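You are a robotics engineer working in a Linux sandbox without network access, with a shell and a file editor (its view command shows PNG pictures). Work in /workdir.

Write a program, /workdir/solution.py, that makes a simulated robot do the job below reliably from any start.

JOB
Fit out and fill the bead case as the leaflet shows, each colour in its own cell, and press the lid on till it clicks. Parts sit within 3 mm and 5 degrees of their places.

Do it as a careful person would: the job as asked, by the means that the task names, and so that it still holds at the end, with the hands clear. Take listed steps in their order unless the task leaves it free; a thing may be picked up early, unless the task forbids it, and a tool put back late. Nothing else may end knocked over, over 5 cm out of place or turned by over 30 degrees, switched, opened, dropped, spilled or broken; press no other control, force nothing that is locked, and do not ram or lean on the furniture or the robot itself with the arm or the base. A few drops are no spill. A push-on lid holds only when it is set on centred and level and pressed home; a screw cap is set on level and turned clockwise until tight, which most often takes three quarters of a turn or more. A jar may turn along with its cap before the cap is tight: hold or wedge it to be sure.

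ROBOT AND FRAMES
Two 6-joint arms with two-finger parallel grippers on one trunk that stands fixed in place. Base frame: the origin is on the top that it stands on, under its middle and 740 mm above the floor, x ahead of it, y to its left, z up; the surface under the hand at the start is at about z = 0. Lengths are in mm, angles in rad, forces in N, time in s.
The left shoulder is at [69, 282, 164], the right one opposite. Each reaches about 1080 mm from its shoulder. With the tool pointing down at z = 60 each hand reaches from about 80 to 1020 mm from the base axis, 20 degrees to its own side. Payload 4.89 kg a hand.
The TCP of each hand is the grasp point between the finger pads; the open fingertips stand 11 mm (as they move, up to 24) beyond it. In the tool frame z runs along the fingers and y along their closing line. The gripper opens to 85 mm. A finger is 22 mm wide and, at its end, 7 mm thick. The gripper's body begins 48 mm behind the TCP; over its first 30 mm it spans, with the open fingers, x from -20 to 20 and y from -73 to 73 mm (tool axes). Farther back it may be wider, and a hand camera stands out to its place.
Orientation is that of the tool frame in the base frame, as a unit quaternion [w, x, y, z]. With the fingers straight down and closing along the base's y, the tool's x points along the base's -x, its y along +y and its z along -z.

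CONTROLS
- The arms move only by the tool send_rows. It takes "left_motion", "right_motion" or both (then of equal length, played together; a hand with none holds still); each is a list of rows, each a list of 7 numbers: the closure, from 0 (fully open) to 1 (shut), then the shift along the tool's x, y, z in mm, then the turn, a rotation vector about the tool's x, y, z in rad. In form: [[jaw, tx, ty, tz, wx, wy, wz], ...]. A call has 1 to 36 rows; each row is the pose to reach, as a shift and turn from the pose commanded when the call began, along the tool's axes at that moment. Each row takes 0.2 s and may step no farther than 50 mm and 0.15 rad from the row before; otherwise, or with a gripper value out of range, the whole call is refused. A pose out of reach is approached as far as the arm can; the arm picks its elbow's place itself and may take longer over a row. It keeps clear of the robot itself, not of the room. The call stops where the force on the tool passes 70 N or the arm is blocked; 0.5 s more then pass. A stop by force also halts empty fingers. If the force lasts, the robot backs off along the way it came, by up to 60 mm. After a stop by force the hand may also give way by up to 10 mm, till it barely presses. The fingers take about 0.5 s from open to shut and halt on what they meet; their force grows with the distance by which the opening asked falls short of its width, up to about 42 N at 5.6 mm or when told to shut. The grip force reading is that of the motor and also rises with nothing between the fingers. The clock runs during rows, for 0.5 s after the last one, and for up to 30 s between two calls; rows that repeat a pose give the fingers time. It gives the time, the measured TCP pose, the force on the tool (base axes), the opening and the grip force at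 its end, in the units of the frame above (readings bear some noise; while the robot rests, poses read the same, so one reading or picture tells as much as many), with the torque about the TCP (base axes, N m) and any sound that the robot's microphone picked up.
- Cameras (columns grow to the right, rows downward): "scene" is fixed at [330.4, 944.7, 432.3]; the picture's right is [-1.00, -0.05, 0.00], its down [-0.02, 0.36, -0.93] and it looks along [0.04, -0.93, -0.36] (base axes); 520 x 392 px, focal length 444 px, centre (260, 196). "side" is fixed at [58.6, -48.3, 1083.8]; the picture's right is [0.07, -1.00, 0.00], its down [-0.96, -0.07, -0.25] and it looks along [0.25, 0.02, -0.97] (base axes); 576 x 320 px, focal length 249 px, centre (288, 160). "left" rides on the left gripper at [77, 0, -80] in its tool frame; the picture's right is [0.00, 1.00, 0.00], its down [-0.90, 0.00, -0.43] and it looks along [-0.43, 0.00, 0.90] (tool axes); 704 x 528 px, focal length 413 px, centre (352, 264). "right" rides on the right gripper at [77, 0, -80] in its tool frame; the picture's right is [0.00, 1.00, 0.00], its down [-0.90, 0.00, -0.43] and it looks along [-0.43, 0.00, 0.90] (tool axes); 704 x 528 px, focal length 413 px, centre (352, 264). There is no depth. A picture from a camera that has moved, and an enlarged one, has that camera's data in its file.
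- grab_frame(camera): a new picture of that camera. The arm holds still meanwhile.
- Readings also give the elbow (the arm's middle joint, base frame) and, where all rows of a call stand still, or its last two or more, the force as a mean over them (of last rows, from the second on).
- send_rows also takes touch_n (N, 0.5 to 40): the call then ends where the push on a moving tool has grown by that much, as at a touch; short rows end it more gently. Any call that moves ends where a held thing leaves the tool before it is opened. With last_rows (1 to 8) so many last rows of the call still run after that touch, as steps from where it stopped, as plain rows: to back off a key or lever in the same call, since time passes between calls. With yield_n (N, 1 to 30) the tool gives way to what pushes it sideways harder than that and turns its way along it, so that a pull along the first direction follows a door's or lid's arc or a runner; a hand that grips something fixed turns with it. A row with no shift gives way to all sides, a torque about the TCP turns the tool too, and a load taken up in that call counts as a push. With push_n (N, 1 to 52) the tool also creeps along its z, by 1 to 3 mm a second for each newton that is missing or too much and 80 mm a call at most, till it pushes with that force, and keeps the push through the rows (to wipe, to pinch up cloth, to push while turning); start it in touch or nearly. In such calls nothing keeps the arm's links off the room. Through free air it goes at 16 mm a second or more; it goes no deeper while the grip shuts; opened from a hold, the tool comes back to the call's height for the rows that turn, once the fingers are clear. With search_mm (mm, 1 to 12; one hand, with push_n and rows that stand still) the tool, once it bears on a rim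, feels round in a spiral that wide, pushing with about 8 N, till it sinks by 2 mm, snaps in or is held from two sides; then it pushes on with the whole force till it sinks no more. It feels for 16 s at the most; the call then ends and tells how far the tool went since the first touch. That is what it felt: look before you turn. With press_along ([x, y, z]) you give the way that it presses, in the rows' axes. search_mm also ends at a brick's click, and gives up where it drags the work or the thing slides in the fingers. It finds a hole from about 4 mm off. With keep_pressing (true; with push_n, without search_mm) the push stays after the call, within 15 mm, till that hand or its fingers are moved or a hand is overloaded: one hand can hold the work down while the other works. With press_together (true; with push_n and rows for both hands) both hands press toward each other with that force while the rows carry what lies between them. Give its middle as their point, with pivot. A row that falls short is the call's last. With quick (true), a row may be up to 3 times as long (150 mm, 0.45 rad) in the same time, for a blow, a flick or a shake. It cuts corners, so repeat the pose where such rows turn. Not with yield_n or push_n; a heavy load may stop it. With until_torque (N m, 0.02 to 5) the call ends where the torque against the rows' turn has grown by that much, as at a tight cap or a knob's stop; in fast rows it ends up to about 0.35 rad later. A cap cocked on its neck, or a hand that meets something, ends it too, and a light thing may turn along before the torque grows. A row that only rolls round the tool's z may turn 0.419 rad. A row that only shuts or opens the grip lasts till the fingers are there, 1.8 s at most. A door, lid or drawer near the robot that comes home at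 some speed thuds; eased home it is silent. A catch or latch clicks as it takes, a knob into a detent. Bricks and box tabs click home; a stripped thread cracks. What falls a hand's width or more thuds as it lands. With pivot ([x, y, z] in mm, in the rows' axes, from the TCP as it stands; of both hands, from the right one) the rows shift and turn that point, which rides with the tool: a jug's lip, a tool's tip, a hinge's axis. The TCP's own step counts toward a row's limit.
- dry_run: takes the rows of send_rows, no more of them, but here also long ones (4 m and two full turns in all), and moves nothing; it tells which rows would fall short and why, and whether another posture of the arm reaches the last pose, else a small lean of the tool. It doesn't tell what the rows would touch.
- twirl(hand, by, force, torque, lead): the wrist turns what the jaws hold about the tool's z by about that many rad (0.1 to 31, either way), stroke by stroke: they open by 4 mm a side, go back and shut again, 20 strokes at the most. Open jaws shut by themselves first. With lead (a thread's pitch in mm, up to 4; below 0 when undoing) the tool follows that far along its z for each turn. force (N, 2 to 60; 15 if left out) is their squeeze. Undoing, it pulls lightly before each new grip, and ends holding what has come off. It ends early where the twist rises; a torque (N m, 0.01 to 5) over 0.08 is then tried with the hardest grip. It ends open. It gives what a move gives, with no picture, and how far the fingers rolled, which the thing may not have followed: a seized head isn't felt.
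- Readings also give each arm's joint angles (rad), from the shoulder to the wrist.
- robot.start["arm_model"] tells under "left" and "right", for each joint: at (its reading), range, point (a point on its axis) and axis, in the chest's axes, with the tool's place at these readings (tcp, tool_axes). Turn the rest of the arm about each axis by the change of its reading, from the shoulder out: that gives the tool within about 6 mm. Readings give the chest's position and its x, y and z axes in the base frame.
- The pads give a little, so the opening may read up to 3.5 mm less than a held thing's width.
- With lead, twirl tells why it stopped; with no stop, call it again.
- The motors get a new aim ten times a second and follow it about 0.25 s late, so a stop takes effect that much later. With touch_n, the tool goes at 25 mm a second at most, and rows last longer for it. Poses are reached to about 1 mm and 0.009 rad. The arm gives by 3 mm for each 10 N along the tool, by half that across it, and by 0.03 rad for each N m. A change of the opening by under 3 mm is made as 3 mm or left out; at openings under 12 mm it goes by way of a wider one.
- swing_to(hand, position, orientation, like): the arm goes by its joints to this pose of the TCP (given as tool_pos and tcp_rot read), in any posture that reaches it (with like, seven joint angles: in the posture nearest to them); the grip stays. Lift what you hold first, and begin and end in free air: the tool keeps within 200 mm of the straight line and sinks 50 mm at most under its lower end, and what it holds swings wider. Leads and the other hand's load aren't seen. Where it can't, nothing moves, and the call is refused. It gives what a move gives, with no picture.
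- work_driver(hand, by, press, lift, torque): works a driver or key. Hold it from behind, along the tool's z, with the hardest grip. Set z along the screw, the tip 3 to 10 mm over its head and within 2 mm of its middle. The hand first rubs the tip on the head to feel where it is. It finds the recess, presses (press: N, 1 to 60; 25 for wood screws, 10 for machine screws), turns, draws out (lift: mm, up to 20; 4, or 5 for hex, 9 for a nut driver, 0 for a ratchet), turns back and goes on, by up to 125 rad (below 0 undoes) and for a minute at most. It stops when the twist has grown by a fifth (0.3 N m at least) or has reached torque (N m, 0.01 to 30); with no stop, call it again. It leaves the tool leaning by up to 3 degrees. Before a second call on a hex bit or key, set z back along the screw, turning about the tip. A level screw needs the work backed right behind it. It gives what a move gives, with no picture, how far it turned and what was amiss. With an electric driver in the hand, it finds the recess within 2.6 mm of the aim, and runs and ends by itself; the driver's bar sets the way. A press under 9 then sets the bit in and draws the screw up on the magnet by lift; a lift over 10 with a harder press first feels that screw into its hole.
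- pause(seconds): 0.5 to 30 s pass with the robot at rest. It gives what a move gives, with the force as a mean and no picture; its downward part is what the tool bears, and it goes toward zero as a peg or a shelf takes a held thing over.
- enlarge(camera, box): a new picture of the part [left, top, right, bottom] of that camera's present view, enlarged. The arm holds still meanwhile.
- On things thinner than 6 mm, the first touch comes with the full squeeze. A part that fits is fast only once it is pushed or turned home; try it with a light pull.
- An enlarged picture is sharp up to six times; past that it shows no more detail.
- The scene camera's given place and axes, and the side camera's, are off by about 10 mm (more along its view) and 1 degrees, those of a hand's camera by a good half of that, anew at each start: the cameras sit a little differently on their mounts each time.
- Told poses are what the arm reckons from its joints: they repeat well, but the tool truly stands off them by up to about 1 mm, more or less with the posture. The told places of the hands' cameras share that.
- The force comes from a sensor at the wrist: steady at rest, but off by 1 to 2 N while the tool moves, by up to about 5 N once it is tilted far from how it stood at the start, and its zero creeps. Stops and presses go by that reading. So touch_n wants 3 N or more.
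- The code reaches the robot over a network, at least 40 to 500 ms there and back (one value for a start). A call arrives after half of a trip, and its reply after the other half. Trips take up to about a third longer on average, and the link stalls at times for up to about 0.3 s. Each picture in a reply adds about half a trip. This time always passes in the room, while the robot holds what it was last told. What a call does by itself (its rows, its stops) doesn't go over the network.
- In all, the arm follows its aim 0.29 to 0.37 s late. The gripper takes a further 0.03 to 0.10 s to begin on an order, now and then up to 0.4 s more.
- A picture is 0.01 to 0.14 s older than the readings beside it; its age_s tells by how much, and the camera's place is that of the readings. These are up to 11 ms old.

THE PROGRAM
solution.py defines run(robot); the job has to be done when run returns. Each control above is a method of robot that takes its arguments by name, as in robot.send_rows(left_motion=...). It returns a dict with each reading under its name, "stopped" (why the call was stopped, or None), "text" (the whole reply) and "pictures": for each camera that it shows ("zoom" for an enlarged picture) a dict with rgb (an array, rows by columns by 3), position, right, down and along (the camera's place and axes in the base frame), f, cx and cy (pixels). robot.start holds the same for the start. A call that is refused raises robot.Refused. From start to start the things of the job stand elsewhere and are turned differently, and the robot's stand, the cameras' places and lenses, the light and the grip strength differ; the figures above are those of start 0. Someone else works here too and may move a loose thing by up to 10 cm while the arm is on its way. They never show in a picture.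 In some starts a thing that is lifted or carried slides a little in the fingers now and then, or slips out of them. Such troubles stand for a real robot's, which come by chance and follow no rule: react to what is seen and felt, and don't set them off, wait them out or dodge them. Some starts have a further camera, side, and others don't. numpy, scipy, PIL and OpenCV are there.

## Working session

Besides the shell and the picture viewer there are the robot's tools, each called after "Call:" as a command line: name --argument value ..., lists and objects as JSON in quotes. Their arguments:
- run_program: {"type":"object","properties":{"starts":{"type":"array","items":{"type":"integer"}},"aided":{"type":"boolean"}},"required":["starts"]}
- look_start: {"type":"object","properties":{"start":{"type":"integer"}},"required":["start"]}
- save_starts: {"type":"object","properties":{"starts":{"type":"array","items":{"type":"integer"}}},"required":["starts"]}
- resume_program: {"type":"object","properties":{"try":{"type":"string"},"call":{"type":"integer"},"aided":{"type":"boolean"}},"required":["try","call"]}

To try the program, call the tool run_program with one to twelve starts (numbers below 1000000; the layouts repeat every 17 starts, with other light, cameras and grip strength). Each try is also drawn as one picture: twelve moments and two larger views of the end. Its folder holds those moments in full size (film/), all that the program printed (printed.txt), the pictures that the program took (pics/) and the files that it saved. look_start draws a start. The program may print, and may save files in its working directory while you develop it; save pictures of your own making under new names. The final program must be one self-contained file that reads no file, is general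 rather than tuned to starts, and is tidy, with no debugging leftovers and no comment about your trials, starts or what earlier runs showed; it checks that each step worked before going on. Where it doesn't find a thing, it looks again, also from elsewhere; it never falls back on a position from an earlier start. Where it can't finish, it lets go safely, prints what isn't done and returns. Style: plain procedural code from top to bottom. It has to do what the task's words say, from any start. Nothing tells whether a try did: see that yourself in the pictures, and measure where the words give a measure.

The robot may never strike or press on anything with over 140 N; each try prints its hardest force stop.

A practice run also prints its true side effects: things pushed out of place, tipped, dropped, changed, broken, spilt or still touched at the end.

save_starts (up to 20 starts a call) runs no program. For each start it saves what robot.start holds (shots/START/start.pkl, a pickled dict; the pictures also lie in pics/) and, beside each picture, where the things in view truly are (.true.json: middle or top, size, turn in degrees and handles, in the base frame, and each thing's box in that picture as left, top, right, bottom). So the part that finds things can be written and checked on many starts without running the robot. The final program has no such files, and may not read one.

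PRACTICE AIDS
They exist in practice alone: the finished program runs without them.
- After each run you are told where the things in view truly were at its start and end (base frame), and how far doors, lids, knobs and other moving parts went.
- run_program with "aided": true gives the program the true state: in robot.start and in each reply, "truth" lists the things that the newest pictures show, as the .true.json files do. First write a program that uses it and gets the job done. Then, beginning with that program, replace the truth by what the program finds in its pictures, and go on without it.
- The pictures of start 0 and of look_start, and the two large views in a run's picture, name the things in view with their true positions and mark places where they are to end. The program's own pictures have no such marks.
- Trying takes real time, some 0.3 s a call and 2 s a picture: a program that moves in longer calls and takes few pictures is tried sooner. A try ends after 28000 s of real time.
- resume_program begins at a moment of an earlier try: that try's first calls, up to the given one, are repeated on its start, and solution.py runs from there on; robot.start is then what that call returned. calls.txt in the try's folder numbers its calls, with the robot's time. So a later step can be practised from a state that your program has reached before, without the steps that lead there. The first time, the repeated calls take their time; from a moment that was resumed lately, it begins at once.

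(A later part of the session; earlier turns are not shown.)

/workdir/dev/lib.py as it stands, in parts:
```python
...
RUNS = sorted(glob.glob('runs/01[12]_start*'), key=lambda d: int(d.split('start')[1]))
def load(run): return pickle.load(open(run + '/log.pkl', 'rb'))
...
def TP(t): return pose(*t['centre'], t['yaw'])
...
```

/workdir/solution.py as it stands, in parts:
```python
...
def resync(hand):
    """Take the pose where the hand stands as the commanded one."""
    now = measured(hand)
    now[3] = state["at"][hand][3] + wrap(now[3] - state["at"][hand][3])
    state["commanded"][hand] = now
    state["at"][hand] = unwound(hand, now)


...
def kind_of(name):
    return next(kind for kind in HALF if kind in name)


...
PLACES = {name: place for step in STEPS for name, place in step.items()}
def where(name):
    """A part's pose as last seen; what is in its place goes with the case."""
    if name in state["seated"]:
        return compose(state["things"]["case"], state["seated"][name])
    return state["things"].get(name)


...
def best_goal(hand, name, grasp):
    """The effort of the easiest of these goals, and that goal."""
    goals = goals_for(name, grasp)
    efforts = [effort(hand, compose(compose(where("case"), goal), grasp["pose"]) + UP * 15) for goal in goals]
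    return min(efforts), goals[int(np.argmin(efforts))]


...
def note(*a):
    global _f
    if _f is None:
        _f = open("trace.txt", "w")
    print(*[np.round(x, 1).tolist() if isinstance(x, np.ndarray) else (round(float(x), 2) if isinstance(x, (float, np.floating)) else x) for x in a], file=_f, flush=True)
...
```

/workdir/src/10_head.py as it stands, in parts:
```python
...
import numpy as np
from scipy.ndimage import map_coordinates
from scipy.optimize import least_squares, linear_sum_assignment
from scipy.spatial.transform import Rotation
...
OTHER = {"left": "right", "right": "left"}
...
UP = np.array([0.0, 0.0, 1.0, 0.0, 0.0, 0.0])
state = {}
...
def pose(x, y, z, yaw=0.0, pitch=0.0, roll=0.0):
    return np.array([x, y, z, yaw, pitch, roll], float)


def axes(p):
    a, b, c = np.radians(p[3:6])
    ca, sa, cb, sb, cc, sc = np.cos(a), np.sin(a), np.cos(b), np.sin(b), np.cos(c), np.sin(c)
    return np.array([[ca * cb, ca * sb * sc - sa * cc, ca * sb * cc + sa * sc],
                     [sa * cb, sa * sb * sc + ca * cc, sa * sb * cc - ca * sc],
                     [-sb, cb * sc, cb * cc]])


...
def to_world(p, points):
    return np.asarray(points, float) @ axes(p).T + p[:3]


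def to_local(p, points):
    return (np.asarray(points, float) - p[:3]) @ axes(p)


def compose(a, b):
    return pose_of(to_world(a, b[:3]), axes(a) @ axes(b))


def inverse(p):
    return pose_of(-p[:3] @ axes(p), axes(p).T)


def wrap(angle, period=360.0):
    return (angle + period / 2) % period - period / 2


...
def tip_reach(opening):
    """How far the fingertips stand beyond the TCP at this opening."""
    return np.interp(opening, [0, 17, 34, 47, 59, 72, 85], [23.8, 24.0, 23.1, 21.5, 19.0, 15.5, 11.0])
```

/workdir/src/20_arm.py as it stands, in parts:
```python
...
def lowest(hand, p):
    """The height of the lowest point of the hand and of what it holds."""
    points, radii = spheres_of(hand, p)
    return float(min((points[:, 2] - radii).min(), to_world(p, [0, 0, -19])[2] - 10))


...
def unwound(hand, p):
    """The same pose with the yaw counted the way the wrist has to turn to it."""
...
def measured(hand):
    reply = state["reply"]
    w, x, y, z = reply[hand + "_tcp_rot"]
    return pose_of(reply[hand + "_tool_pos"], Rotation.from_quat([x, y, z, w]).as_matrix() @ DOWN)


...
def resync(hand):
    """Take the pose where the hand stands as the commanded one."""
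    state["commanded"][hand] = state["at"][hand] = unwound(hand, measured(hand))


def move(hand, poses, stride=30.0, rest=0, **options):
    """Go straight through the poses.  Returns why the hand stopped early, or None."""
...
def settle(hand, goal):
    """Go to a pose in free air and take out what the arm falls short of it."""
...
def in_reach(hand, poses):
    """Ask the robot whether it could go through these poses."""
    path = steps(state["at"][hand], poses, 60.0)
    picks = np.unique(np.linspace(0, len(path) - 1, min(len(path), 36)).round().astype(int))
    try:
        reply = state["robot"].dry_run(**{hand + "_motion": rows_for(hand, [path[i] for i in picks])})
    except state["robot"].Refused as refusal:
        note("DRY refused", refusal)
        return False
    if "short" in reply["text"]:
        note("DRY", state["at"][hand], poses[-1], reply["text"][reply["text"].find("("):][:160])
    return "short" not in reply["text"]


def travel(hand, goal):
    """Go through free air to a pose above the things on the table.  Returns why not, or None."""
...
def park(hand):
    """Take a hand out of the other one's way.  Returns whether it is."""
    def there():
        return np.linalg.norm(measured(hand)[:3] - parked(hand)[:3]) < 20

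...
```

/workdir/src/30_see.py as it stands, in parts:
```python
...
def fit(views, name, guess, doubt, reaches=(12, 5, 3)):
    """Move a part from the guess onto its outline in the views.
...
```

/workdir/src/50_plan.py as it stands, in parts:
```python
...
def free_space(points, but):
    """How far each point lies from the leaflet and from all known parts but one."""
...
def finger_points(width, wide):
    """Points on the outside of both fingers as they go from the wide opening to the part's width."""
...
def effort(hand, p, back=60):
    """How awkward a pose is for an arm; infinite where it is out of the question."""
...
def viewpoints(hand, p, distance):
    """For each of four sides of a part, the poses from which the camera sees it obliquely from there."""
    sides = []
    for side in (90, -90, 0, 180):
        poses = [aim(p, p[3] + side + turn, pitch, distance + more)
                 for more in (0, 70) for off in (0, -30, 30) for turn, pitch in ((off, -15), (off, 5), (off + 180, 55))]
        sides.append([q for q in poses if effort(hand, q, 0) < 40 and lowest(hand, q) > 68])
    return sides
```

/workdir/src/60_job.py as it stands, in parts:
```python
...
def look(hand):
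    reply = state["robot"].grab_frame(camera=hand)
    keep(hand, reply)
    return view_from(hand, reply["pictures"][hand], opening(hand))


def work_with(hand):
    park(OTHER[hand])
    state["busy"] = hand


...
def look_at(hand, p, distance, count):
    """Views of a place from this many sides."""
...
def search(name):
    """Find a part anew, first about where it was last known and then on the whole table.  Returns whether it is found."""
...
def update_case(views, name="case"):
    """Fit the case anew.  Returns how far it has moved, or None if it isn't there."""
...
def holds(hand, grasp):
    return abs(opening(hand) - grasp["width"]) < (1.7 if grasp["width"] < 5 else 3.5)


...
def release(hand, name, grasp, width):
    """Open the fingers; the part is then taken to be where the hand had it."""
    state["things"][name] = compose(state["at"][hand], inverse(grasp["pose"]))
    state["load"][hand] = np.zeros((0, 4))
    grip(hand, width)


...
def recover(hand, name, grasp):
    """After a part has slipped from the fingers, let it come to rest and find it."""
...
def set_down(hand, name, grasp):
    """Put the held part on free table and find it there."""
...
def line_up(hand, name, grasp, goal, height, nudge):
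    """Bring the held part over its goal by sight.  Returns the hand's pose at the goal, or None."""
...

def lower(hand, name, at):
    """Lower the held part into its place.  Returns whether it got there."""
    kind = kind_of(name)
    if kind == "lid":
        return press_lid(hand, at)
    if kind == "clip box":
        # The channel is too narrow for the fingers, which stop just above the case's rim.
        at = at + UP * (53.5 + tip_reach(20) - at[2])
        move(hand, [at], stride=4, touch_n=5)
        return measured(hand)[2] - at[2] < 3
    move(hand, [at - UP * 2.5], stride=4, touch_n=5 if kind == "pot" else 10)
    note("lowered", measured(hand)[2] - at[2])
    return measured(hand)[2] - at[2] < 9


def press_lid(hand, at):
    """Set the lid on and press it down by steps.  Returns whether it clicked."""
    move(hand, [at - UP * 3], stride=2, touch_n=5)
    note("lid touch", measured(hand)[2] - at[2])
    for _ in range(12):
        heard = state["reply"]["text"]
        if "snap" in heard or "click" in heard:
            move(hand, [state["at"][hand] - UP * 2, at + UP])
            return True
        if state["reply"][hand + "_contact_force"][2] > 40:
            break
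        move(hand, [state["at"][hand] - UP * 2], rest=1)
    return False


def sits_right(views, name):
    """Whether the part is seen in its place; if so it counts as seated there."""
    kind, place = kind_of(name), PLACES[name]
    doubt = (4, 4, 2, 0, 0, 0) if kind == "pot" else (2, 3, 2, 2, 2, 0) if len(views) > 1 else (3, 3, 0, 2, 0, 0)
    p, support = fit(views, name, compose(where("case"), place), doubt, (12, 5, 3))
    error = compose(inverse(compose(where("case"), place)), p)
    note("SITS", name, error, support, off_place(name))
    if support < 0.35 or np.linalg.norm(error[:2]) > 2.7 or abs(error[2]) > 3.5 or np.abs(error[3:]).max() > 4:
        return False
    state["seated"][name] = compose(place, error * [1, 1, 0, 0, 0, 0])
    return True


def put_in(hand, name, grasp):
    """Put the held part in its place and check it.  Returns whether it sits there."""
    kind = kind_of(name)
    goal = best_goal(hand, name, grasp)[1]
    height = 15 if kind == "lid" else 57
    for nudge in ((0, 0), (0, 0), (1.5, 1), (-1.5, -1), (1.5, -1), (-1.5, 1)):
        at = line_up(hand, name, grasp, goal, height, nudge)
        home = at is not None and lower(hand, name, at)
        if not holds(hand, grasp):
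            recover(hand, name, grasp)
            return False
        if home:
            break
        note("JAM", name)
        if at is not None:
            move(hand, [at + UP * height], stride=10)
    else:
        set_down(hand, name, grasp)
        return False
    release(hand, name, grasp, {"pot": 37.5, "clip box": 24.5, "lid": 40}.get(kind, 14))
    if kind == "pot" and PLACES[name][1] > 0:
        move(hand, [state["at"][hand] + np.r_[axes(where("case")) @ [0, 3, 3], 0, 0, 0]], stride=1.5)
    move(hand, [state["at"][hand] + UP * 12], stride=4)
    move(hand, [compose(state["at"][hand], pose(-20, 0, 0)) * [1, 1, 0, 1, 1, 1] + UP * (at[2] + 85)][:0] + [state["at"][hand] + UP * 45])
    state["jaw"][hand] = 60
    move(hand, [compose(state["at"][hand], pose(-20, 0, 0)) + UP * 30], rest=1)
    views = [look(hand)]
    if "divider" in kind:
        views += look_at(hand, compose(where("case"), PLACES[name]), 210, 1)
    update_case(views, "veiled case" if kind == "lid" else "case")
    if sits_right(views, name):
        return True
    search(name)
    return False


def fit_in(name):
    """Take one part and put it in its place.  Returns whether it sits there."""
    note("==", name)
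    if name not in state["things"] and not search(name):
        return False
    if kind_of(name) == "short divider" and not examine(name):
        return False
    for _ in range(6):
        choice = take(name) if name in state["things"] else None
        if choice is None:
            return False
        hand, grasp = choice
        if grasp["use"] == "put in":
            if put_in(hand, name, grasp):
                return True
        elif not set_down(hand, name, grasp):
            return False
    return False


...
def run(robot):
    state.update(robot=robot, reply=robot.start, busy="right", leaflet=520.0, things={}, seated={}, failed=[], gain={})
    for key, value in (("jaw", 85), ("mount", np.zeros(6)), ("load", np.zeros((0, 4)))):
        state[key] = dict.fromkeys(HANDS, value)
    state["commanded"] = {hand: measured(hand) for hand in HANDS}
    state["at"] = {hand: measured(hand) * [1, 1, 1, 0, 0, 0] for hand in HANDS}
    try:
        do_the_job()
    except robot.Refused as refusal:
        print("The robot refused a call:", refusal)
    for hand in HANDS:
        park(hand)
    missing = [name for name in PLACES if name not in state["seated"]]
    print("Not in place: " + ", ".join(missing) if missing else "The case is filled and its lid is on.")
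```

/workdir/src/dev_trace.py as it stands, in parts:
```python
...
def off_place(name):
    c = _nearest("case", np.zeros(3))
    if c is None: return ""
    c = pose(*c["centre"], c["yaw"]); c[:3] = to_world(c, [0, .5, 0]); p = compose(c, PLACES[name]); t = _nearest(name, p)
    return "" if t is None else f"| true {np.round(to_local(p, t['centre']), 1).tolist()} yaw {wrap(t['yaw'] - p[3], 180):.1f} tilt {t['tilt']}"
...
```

```bash
cd /workdir; python3 - <<'E'
s=open('/workdir/src/20_arm.py').read()
s=s.replace('''    state["commanded"][hand] = state["at"][hand] = unwound(hand, measured(hand))
''','''    now = measured(hand)
    now[3] = state["at"][hand][3] + wrap(now[3] - state["at"][hand][3])
    state["commanded"][hand] = state["at"][hand] = now
''')
open('/workdir/src/20_arm.py','w').write(s)
s=open('/workdir/src/10_head.py').read()
s=s.replace('from scipy.ndimage import map_coordinates\n','').replace(', linear_sum_assignment','')
open('/workdir/src/10_head.py','w').write(s)

s=open('/workdir/src/60_job.py').read()
s=s.replace('''    park(OTHER[hand])
    state["busy"] = hand
''','''    if not park(OTHER[hand]):
        raise RuntimeError(f"the {OTHER[hand]} arm can't get out of the way")
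    state["busy"] = hand
''')
s=s.replace('''            break
    else:
        return False
    if holds(hand, grasp):''','''            break
    else:
        raise RuntimeError(f"there is no place to put the {name} down")
    if holds(hand, grasp):''')
a=s.index('def lower'); b=s.index('def press_lid')
s=s[:a]+'''def lower(hand, name, at):
    """Lower the held part into its place.  Returns whether it got there."""
    kind = kind_of(name)
    if kind == "lid":
        return press_lid(hand, at)
    if kind == "clip box":
        # The channel is too narrow for the fingers, which stop just above the case's rim.
        at = at + UP * (53.5 + tip_reach(20) - at[2])
        move(hand, [at], stride=4, touch_n=5)
        return measured(hand)[2] - at[2] < 3
    move(hand, [at - UP * 2.5], stride=4, touch_n=5 if kind == "pot" else 10)
    note("lowered", measured(hand)[2] - at[2])
    return measured(hand)[2] - at[2] < 9


'''+s[b:]
a=s.index('def put_in'); b=s.index('def fit_in')
s=s[:a]+'''def put_in(hand, name, grasp):
    """Put the held part in its place and check it.  Returns whether it sits there."""
    kind = kind_of(name)
    height = 15 if kind == "lid" else 57
    tries = [(grasp, nudge) for nudge in ((0, 0), (0, 0), (1.5, 1), (-1.5, -1), (1.5, -2), (-1.5, 2))]
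    if kind == "short divider":
        # One that won't go down may have its notched end the other way.
        turned = {**grasp, "pose": compose(pose(0, 0, 0, 180), grasp["pose"])}
        tries[2:2] = [(turned, (0, 0))] * 2
    for grasp, nudge in tries:
        cost, goal = best_goal(hand, name, grasp)
        at = line_up(hand, name, grasp, goal, height, nudge) if cost < np.inf else None
        home = at is not None and lower(hand, name, at)
        if not holds(hand, grasp):
            recover(hand, name, grasp)
            return False
        if home:
            break
        note("JAM", name, at is None)
        if at is not None:
            move(hand, [at + UP * height], stride=10)
    else:
        set_down(hand, name, grasp)
        return False
    release(hand, name, grasp, {"pot": 37.5, "clip box": 24.5, "lid": 40}.get(kind, 14))
    if kind == "pot" and PLACES[name][1] > 0:
        move(hand, [state["at"][hand] + np.r_[axes(where("case")) @ [0, 3, 3], 0, 0, 0]], stride=1.5)
    move(hand, [state["at"][hand] + UP * 12], stride=4)
    move(hand, [state["at"][hand] + UP * 45])
    state["jaw"][hand] = 60
    move(hand, [compose(state["at"][hand], pose(-20, 0, 0)) + UP * 30], rest=1)
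    views = [look(hand)]
    if "divider" in kind:
        views += look_at(hand, compose(where("case"), PLACES[name]), 210, 1)
    update_case(views, "veiled case" if kind == "lid" else "case")
    if sits_right(views, name):
        return True
    search(name)
    return False


'''+s[b:]
s=s.replace('''    except robot.Refused as refusal:
        print("The robot refused a call:", refusal)
''','''    except (robot.Refused, RuntimeError) as trouble:
        print("Giving up:", trouble)
''')
open('/workdir/src/60_job.py','w').write(s)
E
cat dev/build.sh; dev/build.sh; python3 -c "import ast;ast.parse(open('solution.py').read())"
```

```text
#!/bin/bash
cd /workdir; cat src/[1-8]*.py src/dev_trace.py "$@" > solution.py; python -m pyflakes solution.py 2>/dev/null | head; python -m py_compile solution.py
```

Call:
run_program --starts '[14,16,0]' --aided true

```text
start 14: the program ran to its end; ended at 747 s after 593 calls; force stops 0; side effects: none; picture: runs/015_start14/film.png
truly, at the start (base frame, mm): bead case middle [293.0, 22.0, 26.0], turned -94.0 degrees; long divider middle [459.0, 221.0, 19.0], turned -86.0 degrees; long divider middle [426.0, 218.0, 19.0], turned -86.0 degrees; short divider middle [328.0, 211.0, 19.0], turned -86.0 degrees; short divider middle [361.0, 213.0, 19.0], turned -86.0 degrees; short divider middle [393.0, 216.0, 19.0], turned -86.0 degrees; bead pot middle [130.0, -291.0, 21.0], turned 168.0 degrees; bead pot middle [421.0, 6.0, 21.0], turned -13.0 degrees; bead pot middle [555.0, 320.0, 21.0], turned -14.0 degrees; bead pot middle [234.0, -227.0, 21.0], turned 7.0 degrees; bead pot middle [334.0, 324.0, 21.0], turned -128.0 degrees; bead pot middle [38.0, -131.0, 21.0], turned -56.0 degrees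; bead pot middle [99.0, 126.0, 21.0], turned 73.0 degrees; bead pot middle [485.0, -24.0, 21.0], turned -52.0 degrees; clip box middle [125.0, -13.0, 20.0], turned 80.0 degrees; case lid middle [407.0, -330.0, 19.0], turned -114.0 degrees
truly, at the end (base frame, mm): bead case middle [294.0, 22.0, 26.0], turned -94.0 degrees; long divider middle [312.0, 20.0, 19.0], turned -94.0 degrees; long divider middle [261.0, 24.0, 19.0], turned -94.0 degrees; short divider middle [305.0, -24.0, 19.0], turned -4.0 degrees; short divider middle [308.0, 21.0, 19.0], turned -4.0 degrees; short divider middle [311.0, 65.0, 19.0], turned -4.0 degrees; bead pot middle [338.0, 87.0, 25.0], turned -134.0 degrees; bead pot middle [334.0, 40.0, 25.0], turned 45.0 degrees; bead pot middle [555.0, 320.0, 21.0], turned -14.0 degrees; bead pot middle [234.0, -227.0, 21.0], turned 7.0 degrees; bead pot middle [334.0, 324.0, 21.0], turned -128.0 degrees; bead pot middle [38.0, -131.0, 21.0], turned -56.0 degrees; bead pot middle [99.0, 126.0, 21.0], turned 73.0 degrees; bead pot middle [485.0, -24.0, 21.0], turned -52.0 degrees; clip box middle [125.0, -13.0, 20.0], turned 80.0 degrees; case lid middle [407.0, -330.0, 19.0], turned -114.0 degrees
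Giving up: the right arm can't get out of the way
Not in place: red pot, orange pot, yellow pot, green pot, teal pot, blue pot, purple pot, pink pot, clip box, lid

start 16: the program ran to its end; ended at 3097 s after 2247 calls; force stops 0; side effects: none; picture: runs/015_start16/film.png
truly, at the start (base frame, mm): bead case middle [269.0, -17.0, 26.0], turned -88.0 degrees; long divider middle [430.0, 258.0, 19.0], turned -86.0 degrees; long divider middle [397.0, 255.0, 19.0], turned -86.0 degrees; short divider middle [298.0, 247.0, 19.0], turned -86.0 degrees; short divider middle [331.0, 250.0, 19.0], turned -86.0 degrees; short divider middle [364.0, 252.0, 19.0], turned -86.0 degrees; bead pot middle [66.0, 101.0, 21.0], turned -75.0 degrees; bead pot middle [269.0, -229.0, 21.0], turned -88.0 degrees; bead pot middle [310.0, 347.0, 21.0], turned 49.0 degrees; bead pot middle [91.0, -274.0, 21.0], turned 6.0 degrees; bead pot middle [234.0, 345.0, 21.0], turned -76.0 degrees; bead pot middle [421.0, -70.0, 21.0], turned 4.0 degrees; bead pot middle [507.0, 290.0, 21.0], turned 69.0 degrees; bead pot middle [131.0, -146.0, 21.0], turned 168.0 degrees; clip box middle [159.0, 203.0, 20.0], turned 120.0 degrees; case lid middle [428.0, -338.0, 19.0], turned -93.0 degrees
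truly, at the end (base frame, mm): bead case middle [269.0, -18.0, 26.0], turned -88.0 degrees; long divider middle [287.0, -18.0, 19.0], turned -88.0 degrees; long divider middle [236.0, -20.0, 19.0], turned -88.0 degrees; short divider middle [285.0, -63.0, 19.0], turned 2.0 degrees; short divider middle [283.0, -18.0, 19.0], turned 2.0 degrees; short divider middle [282.0, 27.0, 19.0], turned 2.0 degrees; bead pot middle [305.0, 51.0, 25.0], turned -165.0 degrees; bead pot middle [306.0, 6.0, 25.0], turned -29.0 degrees; bead pot middle [308.0, -41.0, 25.0], turned -9.0 degrees; bead pot middle [309.0, -86.0, 25.0], turned 67.0 degrees; bead pot middle [234.0, 345.0, 21.0], turned -76.0 degrees; bead pot middle [421.0, -70.0, 21.0], turned 4.0 degrees; bead pot middle [507.0, 290.0, 21.0], turned 69.0 degrees; bead pot middle [131.0, -146.0, 21.0], turned 168.0 degrees; clip box middle [159.0, 203.0, 20.0], turned 120.0 degrees; case lid middle [428.0, -338.0, 19.0], turned -93.0 degrees
Not in place: red pot, orange pot, yellow pot, green pot, teal pot, blue pot, purple pot, pink pot, clip box, lid

start 0: the program ran to its end; ended at 2320 s after 1825 calls; force stops 0; side effects: none; picture: runs/015_start0/film.png
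truly, at the start (base frame, mm): bead case middle [312.0, 92.0, 26.0], turned -90.0 degrees; long divider middle [466.0, 330.0, 19.0], turned -84.0 degrees; long divider middle [433.0, 327.0, 19.0], turned -84.0 degrees; short divider middle [334.0, 315.0, 19.0], turned -84.0 degrees; short divider middle [367.0, 319.0, 19.0], turned -84.0 degrees; short divider middle [400.0, 323.0, 19.0], turned -84.0 degrees; bead pot middle [243.0, -83.0, 21.0], turned -36.0 degrees; bead pot middle [438.0, 51.0, 21.0], turned -8.0 degrees; bead pot middle [113.0, 104.0, 21.0], turned -166.0 degrees; bead pot middle [125.0, -151.0, 21.0], turned 176.0 degrees; bead pot middle [208.0, 402.0, 21.0], turned 128.0 degrees; bead pot middle [163.0, -10.0, 21.0], turned -161.0 degrees; bead pot middle [464.0, -30.0, 21.0], turned 177.0 degrees; bead pot middle [160.0, 319.0, 21.0], turned -61.0 degrees; clip box middle [164.0, 248.0, 20.0], turned -15.0 degrees; case lid middle [393.0, -203.0, 19.0], turned -77.0 degrees
truly, at the end (base frame, mm): bead case middle [314.0, 93.0, 26.0], turned -90.0 degrees; long divider middle [331.0, 92.0, 19.0], turned -90.0 degrees; long divider middle [280.0, 93.0, 19.0], turned -90.0 degrees; short divider middle [327.0, 47.0, 19.0], turned 0.0 degrees; short divider middle [327.0, 92.0, 19.0], turned 0.0 degrees; short divider middle [328.0, 137.0, 19.0], turned 0.0 degrees; bead pot middle [355.0, 159.0, 25.0], turned -101.0 degrees; bead pot middle [352.0, 115.0, 25.0], turned -68.0 degrees; bead pot middle [352.0, 70.0, 25.0], turned 134.0 degrees; bead pot middle [351.0, 24.0, 25.0], turned -124.0 degrees; bead pot middle [208.0, 402.0, 21.0], turned 128.0 degrees; bead pot middle [163.0, -10.0, 21.0], turned -161.0 degrees; bead pot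 middle [464.0, -30.0, 21.0], turned 177.0 degrees; bead pot middle [160.0, 319.0, 21.0], turned -61.0 degrees; clip box middle [164.0, 248.0, 20.0], turned -15.0 degrees; case lid middle [393.0, -203.0, 19.0], turned -77.0 degrees
Not in place: orange pot, yellow pot, green pot, teal pot, blue pot, purple pot, pink pot, clip box, lid
```

```bash
cd /workdir; f=runs/015_start0/trace.txt; n=$(grep -n "== red pot" $f | head -1 | cut -d: -f1); sed -n "$n,+32p" $f | cut -c1-170 | sed 's/err \[[^]]*\] //'; grep -h "SITS.*pot\|JAM\|lowered" runs/015_start{0,14,16}/trace.txt | grep -B1 pot | grep -v "^--" | head -30;  grep -h DRY runs/015_start{0,14,16}/trace.txt | cut -c1-230 | awk 'NR%8==1' | head -12
```

```text
== red pot
    379.5 l [243.4, -81.7, 131.7, -28.8, 0.0, 0.0] F [0.3, 0.6, -0.1] op 52.1 0.0
grasp red pot left put in 52 [243.4, -81.7, 56.7, -28.8, -0.0, 0.0]
    380.7 l [243.4, -81.7, 131.7, -28.8, 0.0, 0.0] F [0.6, 0.3, 0.0] op 52.1 0.2
    381.9 l [243.4, -81.7, 131.7, -28.8, 0.0, 0.0] F [0.3, 0.4, 0.0] op 52.1 0.0
    383.0 l [243.4, -81.7, 131.7, -28.8, 0.0, 0.0] F [0.6, -0.4, 0.2] op 52.1 0.0
  pic 57 close_on>take left
part red pot [-1.5, -0.4, 0.0] 0.0 0.98 | true [1.0, -0.9, 0.0] yaw -37.2 tilt 0
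    384.5 l [242.0, -82.1, 84.7, -28.8, 0.0, 0.0] F [0.0, 0.0, 0.5] op 52.1 0.1
    385.6 l [242.0, -82.1, 84.7, -28.8, 0.0, 0.0] F [-0.2, 0.4, 0.3] op 52.1 0.0
  pic 58 close_on>take left
part red pot [-0.2, 0.5, 0.0] 0.0 0.93 | true [1.2, -1.4, 0.0] yaw -37.2 tilt 0
    386.9 l [241.7, -81.6, 80.7, -28.8, 0.0, 0.0] F [0.2, -0.1, 0.5] op 52.1 0.0
    388.6 l [241.7, -81.6, 56.7, -28.8, 0.0, 0.0] F [0.1, 0.2, 0.5] op 52.1 0.0
    390.1 l [241.7, -81.6, 56.7, -28.8, 0.0, 0.0] F [0.1, 0.4, 0.7] op 33.7 41.4
    391.3 l [241.7, -81.6, 68.7, -28.8, 0.0, 0.0] F [0.5, -0.2, -0.4] op 33.7 41.9
    392.8 l [241.7, -81.6, 117.7, -28.8, 0.0, 0.0] F [0.3, -0.1, -0.7] op 33.7 41.7
    395.8 l [346.9, 181.6, 123.6, -90.2, -0.0, 10.0] F [0.4, -0.4, 0.2] op 33.7 42.0
  pic 59 line_up>put_in left
in hand [-0.7, -0.3, -0.2] [0.0, 0.0, 0.0] 0.95 | true [1.3, -0.5, -0.3] yaw -36.6 tilt 11
case [0.1, 0.4, 0.0, -0.0, 0.0, 0.0] 0.93
    397.2 l [347.2, 161.2, 119.6, -90.3, -0.0, 10.0] F [0.3, 0.0, -0.3] op 33.7 41.2
    398.3 l [347.2, 161.2, 119.6, -90.3, -0.0, 10.0] F [0.3, 0.2, -0.2] op 33.7 41.3
    402.2 l [347.2, 161.2, 60.1, -90.3, -0.0, 10.0] F [0.7, 0.1, 1.2] op 33.7 41.0 stopped in row 15 (left hand): the force on the tool changed by a
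lowered -0.17
    403.8 l [347.2, 161.2, 62.3, -90.3, -0.0, 10.0] F [0.4, 0.0, 0.3] op 37.3 0.1
    405.1 l [350.2, 161.2, 65.3, -90.3, -0.0, 10.0] F [0.1, 0.0, -0.2] op 37.3 0.1
    406.6 l [350.2, 161.2, 77.3, -90.3, -0.0, 10.0] F [0.1, -0.2, -0.4] op 37.3 0.2
    407.8 l [350.2, 161.2, 122.3, -90.3, -0.0, 10.0] F [0.2, 0.0, 0.2] op 37.3 0.2
    409.1 l [350.3, 181.2, 152.3, -90.3, -0.0, 10.0] F [0.3, 0.0, 0.2] op 60.4 0.2
  pic 60 put_in left
case [0.4, -0.5, 0.0, -0.1, 0.0, 0.0] 0.99
SITS red pot [1.1, -2.3, 0.1, 0.0, -0.0, 0.0] 0.82 | true [1.7, -2.3, 0.0] yaw -11.0 tilt 0
lowered -0.17
SITS red pot [1.1, -2.3, 0.1, 0.0, -0.0, 0.0] 0.82 | true [1.7, -2.3, 0.0] yaw -11.0 tilt 0
lowered 0.63
SITS orange pot [0.3, -5.1, 0.6, 0.0, -0.0, 0.0] 0.89 | true [0.5, -5.3, 0.0] yaw 22.0 tilt 0
lowered 0.23
SITS yellow pot [-0.0, -4.4, 0.6, -0.0, -0.0, 0.0] 0.98 | true [0.5, -5.3, 0.0] yaw 44.0 tilt 0
lowered -0.67
SITS green pot [0.1, -6.1, -0.3, 0.0, -0.0, 0.0] 0.76 | true [1.3, -6.3, 0.0] yaw -34.0 tilt 0
lowered -0.07
SITS red pot [-0.3, -4.7, 0.1, 0.0, -0.0, 0.0] 0.9 | true [-0.2, -3.9, 0.0] yaw -40.0 tilt 0
lowered 0.43
SITS orange pot [1.2, -5.3, 1.1, 0.0, -0.0, 0.0] 0.95 | true [1.8, -4.7, 0.0] yaw -41.0 tilt 0
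lowered 0.13
SITS red pot [0.5, -5.1, -0.2, 0.0, -0.0, 0.0] 0.79 | true [-0.0, -4.9, 0.0] yaw -77.0 tilt 0
lowered 0.33
SITS orange pot [-0.2, -5.6, 0.6, -0.0, -0.0, 0.0] 0.93 | true [-0.2, -5.5, 0.0] yaw 59.0 tilt 0
lowered 0.43
SITS yellow pot [0.6, -5.1, 0.4, 0.0, -0.0, 0.0] 1.0 | true [1.8, -5.1, 0.0] yaw 79.0 tilt 0
lowered 0.23
SITS green pot [0.3, -5.2, -0.1, -0.0, -0.0, 0.0] 0.81 | true [1.7, -5.7, 0.0] yaw -25.0 tilt 0
DRY [300.0, 435.7, 194.3, 90.0, -15.0, 0.0] [300.0, 534.3, 194.3, -90.0, -15.0, 0.0] (row 13: the arm would meet the robot's body; short by 4.0 mm and 0.14 rad; another posture of the arm reaches the last pose)
DRY [-103.5, -32.3, 126.0, 240.0, 55.0, 0.0] [-16.7, 95.0, 200.7, 0.0, 5.0, 0.0] (row 5: the arm would meet the robot's body; short by 25.0 mm and 0.122 rad; no clear posture reaches the last pose from here; it does with the tool 
DRY [210.0, 612.0, 126.0, 90.0, 55.0, 0.0] [208.8, 465.7, 270.0, -30.0, 5.0, 0.0] (row 24: the arm would meet the robot's body; short by 3.0 mm and 0.017 rad; no clear posture reaches the last pose from here; it does with the tool
DRY [210.0, 617.0, 126.0, 90.0, 55.0, 0.0] [208.6, 470.0, 270.0, 0.0, 5.0, 0.0] (row 20: the arm would meet the robot's body; short by 5.0 mm and 0.017 rad; no clear posture reaches the last pose from here; it does with the tool t
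DRY [210.0, 617.0, 126.0, 90.0, 55.0, 0.0] [208.8, 470.7, 270.0, -30.0, 5.0, 0.0] (row 36: the arm would meet the robot's body; short by 6.0 mm and 0.0 rad; no clear posture reaches the last pose from here; it does with the tool t
DRY [210.0, 612.0, 126.0, 90.0, 55.0, 0.0] [208.6, 465.0, 270.0, -0.0, 5.0, 0.0] (row 32: the arm would meet the robot's body; short by 5.0 mm and 0.0 rad; no clear posture reaches the last pose from here; it does with the tool tu
DRY [210.0, 612.0, 126.0, 90.0, 55.0, 0.0] [208.8, 464.3, 270.0, 30.0, 5.0, 0.0] (row 15: the arm would meet the robot's body; short by 10.0 mm and 0.07 rad; no clear posture reaches the last pose from here; it does with the tool 
```

```bash
cd /workdir; grep -n -i "pot" src/aided_main.py | cut -c1-200; cat > tmp/u3.py <<'E'
exec(open('/workdir/dev/lib.py').read())
for run in RUNS[:14]:
    L=load(run); t=L[-1]['truth']; t=t['things'] if isinstance(t,dict) else t
    for l in L[::-1]:
        t=l['truth']; t=(t['things'] if isinstance(t,dict) else t) or []
        if sum(x['name']=='bead pot' for x in t)==8 and any(x['name']=='bead case' for x in t): break
    c=TP([x for x in t if x['name']=='bead case'][0]); c[:3]=to_world(c,[0,.5,0])
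    ps=[x for x in t if x['name']=='bead pot']
    names=[n for n in PLACES if 'pot' in n]
    print(run[5:], ' '.join('%4.1f,%4.1f'%tuple(to_local(compose(c,PLACES[n]),x['centre'])[:2]) for n,x in zip(names,ps)))
E
python3 tmp/u3.py
```

```text
35:    if name == "bead pot":
63:            if name == "bead pot":
83:OPEN = {"long divider": 24, "short divider": 24, "bead pot": 52, "clip box": 42, "case lid": 40}
87:            park(OTHER[h]) if name == "bead pot" or True else None
132:        if name == "bead pot" and abs(g[4]) > 1:
135:            for spot in [(x, y * SIDE[h]) for x in (220, 260, 180, 300, 340) for y in (150, 190, 110, 230, 60, 0)]:
136:                free = min(np.linalg.norm(np.maximum(np.abs(to_local(tpose(o), [spot[0], spot[1], 0])[:2]) - np.array(o["size"][:2]) / 2, 0)) for o in T)
139:                    e = compose(pose(spot[0], spot[1], 21, yaw), g)
140:                    options.append((effort(h, e) + 0.1 * abs(unwound(h, e)[3] - a[3]) + effort(h, pose(spot[0], spot[1], 56)) - min(free, 90) * 0.3, e, spot))
141:            for _, e, spot in sorted(options, key=lambda o: o[0])[:6]:
150:                t2 = nearest(snap(h, "staged"), name, pose(spot[0], spot[1], 21))
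152:        rise = {"long divider": 62, "short divider": 62, "bead pot": 64, "clip box": 64, "case lid": 64}[name]
156:            if name == "bead pot":
223:    for t, cell in zip(named("bead pot"), cells):
224:        note("== pot", t, cell); put("bead pot", t, (*cell, 25, 0), (0,), T)
012_start0  0.7, 2.7 -0.5,-0.3 -0.5,-0.3 -0.7,-0.3 -1.3,-1.0 -0.5, 0.0 -0.5, 0.0  0.3,-0.0
011_start1 -3.3,-1.6 -2.3,-1.5 -0.9,-0.3 -0.9,-1.0 -0.6,-0.9 -0.5,-0.6 -1.2,-0.3  0.8,-0.2
012_start2 -0.5,-1.4 -0.6,-1.6  0.5,-0.8  0.4,-0.9  0.9,-1.4  0.8,-1.5  0.9,-1.7  0.9,-0.8
012_start3 -1.0,-0.4 -1.8,-1.0 -0.6,-0.3 -0.4,-0.8 -0.9, 0.6 -0.6,-0.9 -1.2,-1.5 -1.1,-1.0
012_start4 -0.3,-0.3  0.5,-0.3  1.5,-0.3  1.3,-0.3 -1.3,-1.0  1.5,-0.0  0.5,-0.0  0.3,-1.0
011_start5  0.2, 0.1 -1.0,-0.5  0.0,-0.1 -0.1, 0.4  0.4,-0.7 -0.8,-0.2 -0.8, 0.2  1.0,-1.4
012_start6 -1.6,-1.1 -0.7, 0.1 -0.8,-1.7  0.1,-0.5 -0.5,-0.8  0.3,-0.6  0.3,-1.4  1.1,-1.2
012_start7 -0.8,-0.5 -0.7, 0.6 -0.1, 0.7  2.4, 0.2  0.1, 0.3 -0.6, 0.3 -1.0, 0.3 -0.5,-0.6
012_start8 -1.6, 8.3 -1.9, 5.3 -0.3, 3.3 -1.7, 1.9 -4.7, 7.5 -3.3, 5.5 -3.1, 3.9 -3.1, 2.2
012_start9 -0.5,-0.4 -0.4, 2.4 -0.4, 0.3 -0.5, 0.1 -1.0,-0.2 -1.1,-0.4 -0.0,-0.6 -1.1, 0.3
012_start10 -1.6,-1.1  0.3, 0.1 -0.7, 0.3  0.1, 0.5  0.5,-0.8  0.4, 0.4 -0.6,-0.4 -0.8, 0.8
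012_start11 -0.5,-1.4  0.4,-0.7  0.5,-1.8  0.4,-0.9 -0.0,-0.3 -0.2,-1.4  2.0,-0.7  0.9,-0.8
012_start12 -0.3,-1.3  1.5,-0.3  0.5,-0.3  1.3,-1.3  0.7,-1.0 -0.5,-2.0 -0.5,-1.0  1.3,-0.0
012_start13 -0.8,-0.7 -1.0,-1.1 -0.0, 0.5  0.9,-0.9 -0.0,-0.4 -0.2, 0.2  0.8,-0.2  0.6,-0.6
```

```bash
cd /workdir; sed -n 152,200p src/aided_main.py | cut -c1-190; f=runs/012_start2/trace.txt; n=$(grep -n "== pot" $f | sed -n 2p | cut -d: -f1); sed -n "$n,+32p" $f | cut -c1-150 | tail -17
```

```text
        rise = {"long divider": 62, "short divider": 62, "bead pot": 64, "clip box": 64, "case lid": 64}[name]
        stop = move(h, [a + UP * rise], rest=1)
        th, t2, d = carried(h, name, g, "lifted")
        if np.linalg.norm(d) < 25:
            if name == "bead pot":
                yaw = min((wrap(case[3] + f) for f in (0, 180)), key=lambda y: effort(h, pose(*to_world(case, [slot[0], slot[1], 60]), y)))
                turn = yaw - g[3] - case[3]
            else:
                turn = slot[3] + flips[k]
            place = lambda case: unwound(h, compose(compose(case, pose(*slot[:3], turn)), g))
            up = 14 if name == "case lid" else 56
            stop = travel(h, place(case) + UP * (up + 4))
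            if stop: note("TRAVEL", stop)
            th, t2, d = carried(h, name, g, "over")
        if np.linalg.norm(d) >= 25:
            t2 = lost(h, name, t2)
            if t2["tilt"] > 5 or apart(tpose(t2), case) < 100: return
            t = tpose(t2); continue
        if apart(case_of(th), case) > 4:
            note("CASE MOVED", case, case_of(th)); case = state["case"] = case_of(th)
            travel(h, place(case) + UP * (up + 4)); th, t2, d = carried(h, name, g, "over")
        case = state["case"] = case_of(th)
        b = place(case)
        shift = axes(b) @ (d * (np.abs(d) > 1.2)); b = b - np.r_[shift, 0, 0, 0]
        settle(h, b + UP * up)
        th, t2, d = carried(h, name, g, "set")
        if "divider" in name:
            stop = move(h, [b - UP * 2], stride=4, touch_n=10); note("INSERT", name, "left", measured(h)[2] - b[2]); release = 14
        elif name == "case lid":
            move(h, [b - UP * 3], stride=2, touch_n=5); note("LID touch", measured(h)[2] - b[2]); snap(h, "touch lid")
            for i in range(8):
                move(h, [state["at"][h] - UP * 2], rest=1); note("LID", measured(h)[2] - b[2], nearest(things_of(state["reply"]), name, b))
                if "click" in state["reply"]["text"] and i > 5: break
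            move(h, [b + UP]); release = 40
        else:
            tip = b[2] - tip_reach(opening(h))
            lift = max(0, 53.5 - tip) if slot[1] > 0 or name == "clip box" else -2
            move(h, [b + UP * lift], stride=4, touch_n=5); release = opening(h) + 4.5
            note("DOWN", name, measured(h)[2] - b[2])
        before = nearest(snap(h, "down " + name), name, compose(b, inverse(g)))
        grip(h, release); move(h, [b + UP * 80]); th = snap(h, "placed " + name)
        t2 = nearest(th, name, compose(b, inverse(g))); case = state["case"] = case_of(th)
        note("PLACED", name, slot, "err", to_local(case, t2["centre"]) - slot[:3], "before", to_local(case, before["centre"]) - slot[:3], "tilt", t2["tilt"], "yaw", wrap(t2["yaw"] - case[3] 
        return

def job(robot):
    T = things_of(robot.start)
    for h in HANDS:
        move(h, [state["at"][h] * [1, 1, 0, 1, 1, 1] + UP * 345])
    324.1 r [342.3, 69.4, 120.2, 94.0, 0.0, 0.0] err [0.5, 0.2, -0.6] F [-0.2, -0.6, 0.1] op 33.3 23.7
  pic 80 over bead pot right
HELD over bead pot [0.6, -0.1, -0.4] yaw -0.4 tilt 0 [343.0, 70.0, 84.0] op 33.3
    325.8 r [342.3, 69.4, 116.2, 94.0, 0.0, 0.0] err [0.5, -0.0, -0.6] F [-1.0, 0.1, 0.2] op 33.3 23.7
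    327.1 r [342.3, 69.4, 116.2, 94.0, 0.0, 0.0] err [0.1, 0.1, 0.2] F [-0.8, 0.4, -0.1] op 33.3 23.6
  pic 81 set bead pot right
HELD set bead pot [0.3, 0.4, -0.2] yaw -0.3 tilt 0 [342.0, 70.0, 81.0] op 33.3
    330.4 r [342.3, 69.4, 76.6, 94.0, 0.0, 0.0] err [-0.3, 0.2, -0.1] F [-0.1, -0.5, 0.1] op 33.3 23.5
DOWN bead pot 16.35
  pic 82 down bead pot right
    332.3 r [342.3, 69.4, 76.6, 94.0, 0.0, 0.0] err [-0.3, 0.2, 0.1] F [-0.6, -0.4, 0.4] op 38.4 0.0
    333.6 r [342.3, 69.4, 140.2, 94.0, 0.0, 0.0] err [-0.2, 0.4, 0.0] F [-0.3, -0.5, -0.4] op 38.4 0.0
  pic 83 placed bead pot right
PLACED bead pot (-22.5, 43, 25, 0) err [-0.6, -0.3, 0.0] before [-0.6, -0.3, 16.0] tilt 0 yaw 56.0
== pot [150.0, 315.0, 21.0, -163.0, 0.0, 0.0] (22.5, 43)
    335.5 r [342.3, 69.4, 200.0, 94.0, 0.0, 0.0] err [-0.3, 0.2, 0.0] F [-0.1, -0.1, 0.0] op 38.4 0.1
    339.9 r [400.0, -480.0, 340.0, 0.0, 0.0, 0.0] err [1.9, 0.4, -0.8] F [-0.2, 0.1, -0.1] op 38.4 0.0
```

```bash
cd /workdir; python3 - <<'E'
s=open('/workdir/src/60_job.py').read()
a=s.index('def sits_right'); b=s.index('def put_in')
s=s[:a]+'''def sits_right(views, name):
    """Whether the part is seen in its place, a pot anywhere in its cell; if so it counts as seated there."""
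    kind, place = kind_of(name), PLACES[name]
    doubt = (6, 6, 2, 0, 0, 0) if kind == "pot" else (2, 3, 2, 2, 2, 0) if len(views) > 1 else (3, 3, 0, 2, 0, 0)
    p, support = fit(views, name, compose(where("case"), place), doubt, (22, 8, 3) if kind == "pot" else (12, 5, 3))
    error = compose(inverse(compose(where("case"), place)), p)
    note("SITS", name, error, support, off_place(name))
    if support < 0.35 or np.abs(error[:2]).max() > (10 if kind == "pot" else 3.5) or np.abs(error[2:]).max() > 3.5:
        return False
    state["seated"][name] = compose(place, error * [1, 1, 0, 0, 0, 0])
    return True


def check(hand, name):
    """Rise from the part just let go and look at it.  Returns whether it sits in its place."""
    kind = kind_of(name)
    move(hand, [state["at"][hand] + UP * 12], stride=4)
    move(hand, [state["at"][hand] + UP * 45])
    state["jaw"][hand] = 60
    move(hand, [compose(state["at"][hand], pose(-20, 0, 0)) * [1, 1, 1, 1, 0, 0] + UP * 30], rest=1)
    views = [look(hand)]
    if "divider" in kind:
        views += look_at(hand, compose(where("case"), PLACES[name]), 210, 1)
    update_case(views, "veiled case" if kind == "lid" else "case")
    return sits_right(views, name)


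def centre(hand, name):
    """Push a pot toward the middle of its cell with the inside of one finger.  Returns whether it was pushed."""
    error = state["seated"][name][:2] - PLACES[name][:2]
    goal, options = compose(where("case"), PLACES[name]), []
    for axis in np.flatnonzero(np.abs(error) > 1.4):
        way = -np.sign(error[axis]) * np.eye(6)[axis]
        for wide in range(41, 80, 3):
            for yaw in (90 - 90 * axis, -90 - 90 * axis):
                end = pose(*(error * (1 - np.abs(way[:2]))), 16 + tip_reach(wide), yaw) + way * (wide / 2 - 16.7)
                path = [unwound(hand, compose(goal, end - way * run)) for run in (abs(error[axis]) + 2.5, 0, 2)]
                gap = min(free_space(to_world(p, finger_points(wide, wide)), name).min() for p in path)
                if gap > 0.5 and effort(hand, path[0]) < np.inf:
                    options.append((effort(hand, path[0]) - 10 * min(gap, 4) - 20 * abs(error[axis]), wide, path))
    if not options or np.linalg.norm(error) < 1.9:
        return False
    _, state["jaw"][hand], (start, end, back) = min(options, key=lambda option: option[0])
    if travel(hand, start + UP * 40) or settle(hand, start + UP * 16):
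        return False
    move(hand, [start], stride=4, touch_n=4) or move(hand, [end, end, end, back], stride=1.5)
    return True


'''+s[b:]
a=s.index('''    move(hand, [state["at"][hand] + UP * 12], stride=4)
    move(hand, [state["at"][hand] + UP * 45])
    state["jaw"][hand] = 60
    move(hand, [compose(state["at"][hand], pose(-20, 0, 0)) + UP * 30], rest=1)'''); b=s.index('def fit_in')
s=s[:a]+'''    seated = check(hand, name)
    for _ in range(3):
        if seated and kind == "pot" and centre(hand, name):
            seated = check(hand, name)
    if not seated:
        search(name)
    return seated


'''+s[b:]
open('/workdir/src/60_job.py','w').write(s)
s=open('/workdir/src/50_plan.py').read()
s=s.replace('''if effort(hand, q, 0) < 40 and lowest(hand, q) > 68])''','''if effort(hand, q, 0) < 40 and lowest(hand, q) > 68 and q[0] > 90 and abs(q[1]) < 470])''')
open('/workdir/src/50_plan.py','w').write(s)
E
dev/build.sh; grep -n "== red pot" -B3 runs/015_start14/trace.txt | cut -c1-100 | head -5; head -5 runs/015_start14/calls.txt | cut -c1-200; grep -h "^grasp.*pot\|^found.*pot" runs/015_start{14,16}/trace.txt | cut -c1-110
```

```text
256-  pic 52 look_at>put_in left
257-case [0.4, -0.0, 0.0, -0.0, 0.0, 0.0] 0.98
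258-SITS short divider 3 [0.6, 0.1, -0.7, 0.1, -0.2, 0.0] 0.68 | true [0.6, -0.1, 0.0] yaw 0.0 tilt 
259:== red pot
--
1 1.3 s send_rows
2 2.8 s send_rows
3 2.9 s dry_run
4 6.6 s send_rows
5 6.7 s dry_run
found red pot [131.3, -290.7, 21.0, -0.3, -0.0, 0.0]
found orange pot [421.1, 6.3, 21.0, -0.2, -0.0, 0.0]
found yellow pot [555.1, 320.0, 21.0, -0.0, -0.0, 0.0]
found green pot [234.2, -227.2, 21.0, 3.6, -0.0, 0.0]
found teal pot [333.5, 324.4, 21.0, 1.5, -0.0, 0.0]
found blue pot [38.4, -131.5, 21.0, 2.7, -0.0, 0.0]
found purple pot [99.3, 125.0, 21.0, 3.7, -0.0, 0.0]
found pink pot [484.4, -24.1, 21.0, 0.3, -0.0, 0.0]
grasp red pot right set down 52 [132.8, -285.1, 45.3, 74.7, 35.0, 0.0]
grasp red pot right put in 52 [140.0, -180.0, 56.7, 30.0, -0.0, 0.0]
grasp orange pot right put in 52 [421.1, 6.3, 56.7, 29.8, -0.0, 0.0]
found red pot [65.5, 100.4, 21.0, -0.0, -0.0, 0.0]
found orange pot [269.5, -228.4, 21.0, 0.1, -0.0, 0.0]
found yellow pot [310.2, 346.9, 21.0, -0.0, -0.0, 0.0]
found green pot [91.5, -273.6, 21.0, 0.8, -0.0, 0.0]
found teal pot [233.9, 344.2, 21.0, 0.7, -0.0, 0.0]
found blue pot [421.2, -70.7, 21.0, -2.3, -0.0, 0.0]
found purple pot [507.5, 289.8, 21.0, -0.0, -0.0, 0.0]
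found pink pot [131.5, -146.2, 21.0, -0.2, -0.0, 0.0]
grasp red pot left put in 52 [65.5, 100.4, 56.7, -0.0, -0.0, 0.0]
grasp orange pot right put in 52 [269.5, -228.4, 56.7, 30.1, -0.0, 0.0]
grasp yellow pot left put in 52 [310.2, 346.9, 56.7, -30.0, -0.0, 0.0]
grasp green pot right set down 52 [91.4, -267.7, 45.3, 90.8, 35.0, 0.0]
grasp green pot right put in 52 [220.0, -220.0, 56.7, 30.0, -0.0, 0.0]
```

Call:
run_program --starts '[14,16]' --aided true

```text
start 14: the program ran to its end; ended at 485 s after 375 calls; force stops 0; side effects: none; picture: runs/016_start14/film.png
truly, at the start (base frame, mm): bead case middle [293.0, 22.0, 26.0], turned -94.0 degrees; long divider middle [459.0, 221.0, 19.0], turned -86.0 degrees; long divider middle [426.0, 218.0, 19.0], turned -86.0 degrees; short divider middle [328.0, 211.0, 19.0], turned -86.0 degrees; short divider middle [361.0, 213.0, 19.0], turned -86.0 degrees; short divider middle [393.0, 216.0, 19.0], turned -86.0 degrees; bead pot middle [130.0, -291.0, 21.0], turned 168.0 degrees; bead pot middle [421.0, 6.0, 21.0], turned -13.0 degrees; bead pot middle [555.0, 320.0, 21.0], turned -14.0 degrees; bead pot middle [234.0, -227.0, 21.0], turned 7.0 degrees; bead pot middle [334.0, 324.0, 21.0], turned -128.0 degrees; bead pot middle [38.0, -131.0, 21.0], turned -56.0 degrees; bead pot middle [99.0, 126.0, 21.0], turned 73.0 degrees; bead pot middle [485.0, -24.0, 21.0], turned -52.0 degrees; clip box middle [125.0, -13.0, 20.0], turned 80.0 degrees; case lid middle [407.0, -330.0, 19.0], turned -114.0 degrees
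truly, at the end (base frame, mm): bead case middle [295.0, 22.0, 26.0], turned -94.0 degrees; long divider middle [312.0, 20.0, 19.0], turned -94.0 degrees; long divider middle [261.0, 24.0, 19.0], turned -94.0 degrees; short divider middle [306.0, -24.0, 19.0], turned -4.0 degrees; short divider middle [308.0, 20.0, 19.0], turned -4.0 degrees; short divider middle [312.0, 65.0, 19.0], turned -4.0 degrees; bead pot middle [342.0, 87.0, 25.0], turned -133.0 degrees; bead pot middle [339.0, 42.0, 25.0], turned 43.0 degrees; bead pot middle [555.0, 320.0, 21.0], turned -14.0 degrees; bead pot middle [334.0, -49.0, 25.0], turned 66.0 degrees; bead pot middle [334.0, 324.0, 21.0], turned -128.0 degrees; bead pot middle [38.0, -131.0, 21.0], turned -56.0 degrees; bead pot middle [99.0, 126.0, 21.0], turned 73.0 degrees; bead pot middle [485.0, -24.0, 21.0], turned -52.0 degrees; clip box middle [125.0, -13.0, 20.0], turned 80.0 degrees; case lid middle [407.0, -330.0, 19.0], turned -114.0 degrees
Not in place: yellow pot, teal pot, blue pot, purple pot, pink pot, clip box, lid

start 16: the program ran to its end; ended at 754 s after 532 calls; force stops 0; side effects: none; picture: runs/016_start16/film.png
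truly, at the start (base frame, mm): bead case middle [269.0, -17.0, 26.0], turned -88.0 degrees; long divider middle [430.0, 258.0, 19.0], turned -86.0 degrees; long divider middle [397.0, 255.0, 19.0], turned -86.0 degrees; short divider middle [298.0, 247.0, 19.0], turned -86.0 degrees; short divider middle [331.0, 250.0, 19.0], turned -86.0 degrees; short divider middle [364.0, 252.0, 19.0], turned -86.0 degrees; bead pot middle [66.0, 101.0, 21.0], turned -75.0 degrees; bead pot middle [269.0, -229.0, 21.0], turned -88.0 degrees; bead pot middle [310.0, 347.0, 21.0], turned 49.0 degrees; bead pot middle [91.0, -274.0, 21.0], turned 6.0 degrees; bead pot middle [234.0, 345.0, 21.0], turned -76.0 degrees; bead pot middle [421.0, -70.0, 21.0], turned 4.0 degrees; bead pot middle [507.0, 290.0, 21.0], turned 69.0 degrees; bead pot middle [131.0, -146.0, 21.0], turned 168.0 degrees; clip box middle [159.0, 203.0, 20.0], turned 120.0 degrees; case lid middle [428.0, -338.0, 19.0], turned -93.0 degrees
truly, at the end (base frame, mm): bead case middle [269.0, -18.0, 26.0], turned -88.0 degrees; long divider middle [286.0, -17.0, 19.0], turned -88.0 degrees; long divider middle [236.0, -19.0, 19.0], turned -88.0 degrees; short divider middle [284.0, -62.0, 19.0], turned 2.0 degrees; short divider middle [283.0, -18.0, 19.0], turned 2.0 degrees; short divider middle [282.0, 27.0, 19.0], turned 2.0 degrees; bead pot middle [311.0, 51.0, 25.0], turned -167.0 degrees; bead pot middle [310.0, 6.0, 25.0], turned -32.0 degrees; bead pot middle [314.0, -39.0, 25.0], turned -10.0 degrees; bead pot middle [314.0, -85.0, 25.0], turned 66.0 degrees; bead pot middle [259.0, 50.0, 25.0], turned -134.0 degrees; bead pot middle [261.0, 5.0, 25.0], turned 69.0 degrees; bead pot middle [507.0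, 290.0, 21.0], turned 69.0 degrees; bead pot middle [263.0, -85.0, 25.0], turned -129.0 degrees; clip box middle [159.0, 203.0, 20.0], turned 120.0 degrees; case lid middle [428.0, -338.0, 19.0], turned -93.0 degrees
Not in place: purple pot, clip box, lid
```

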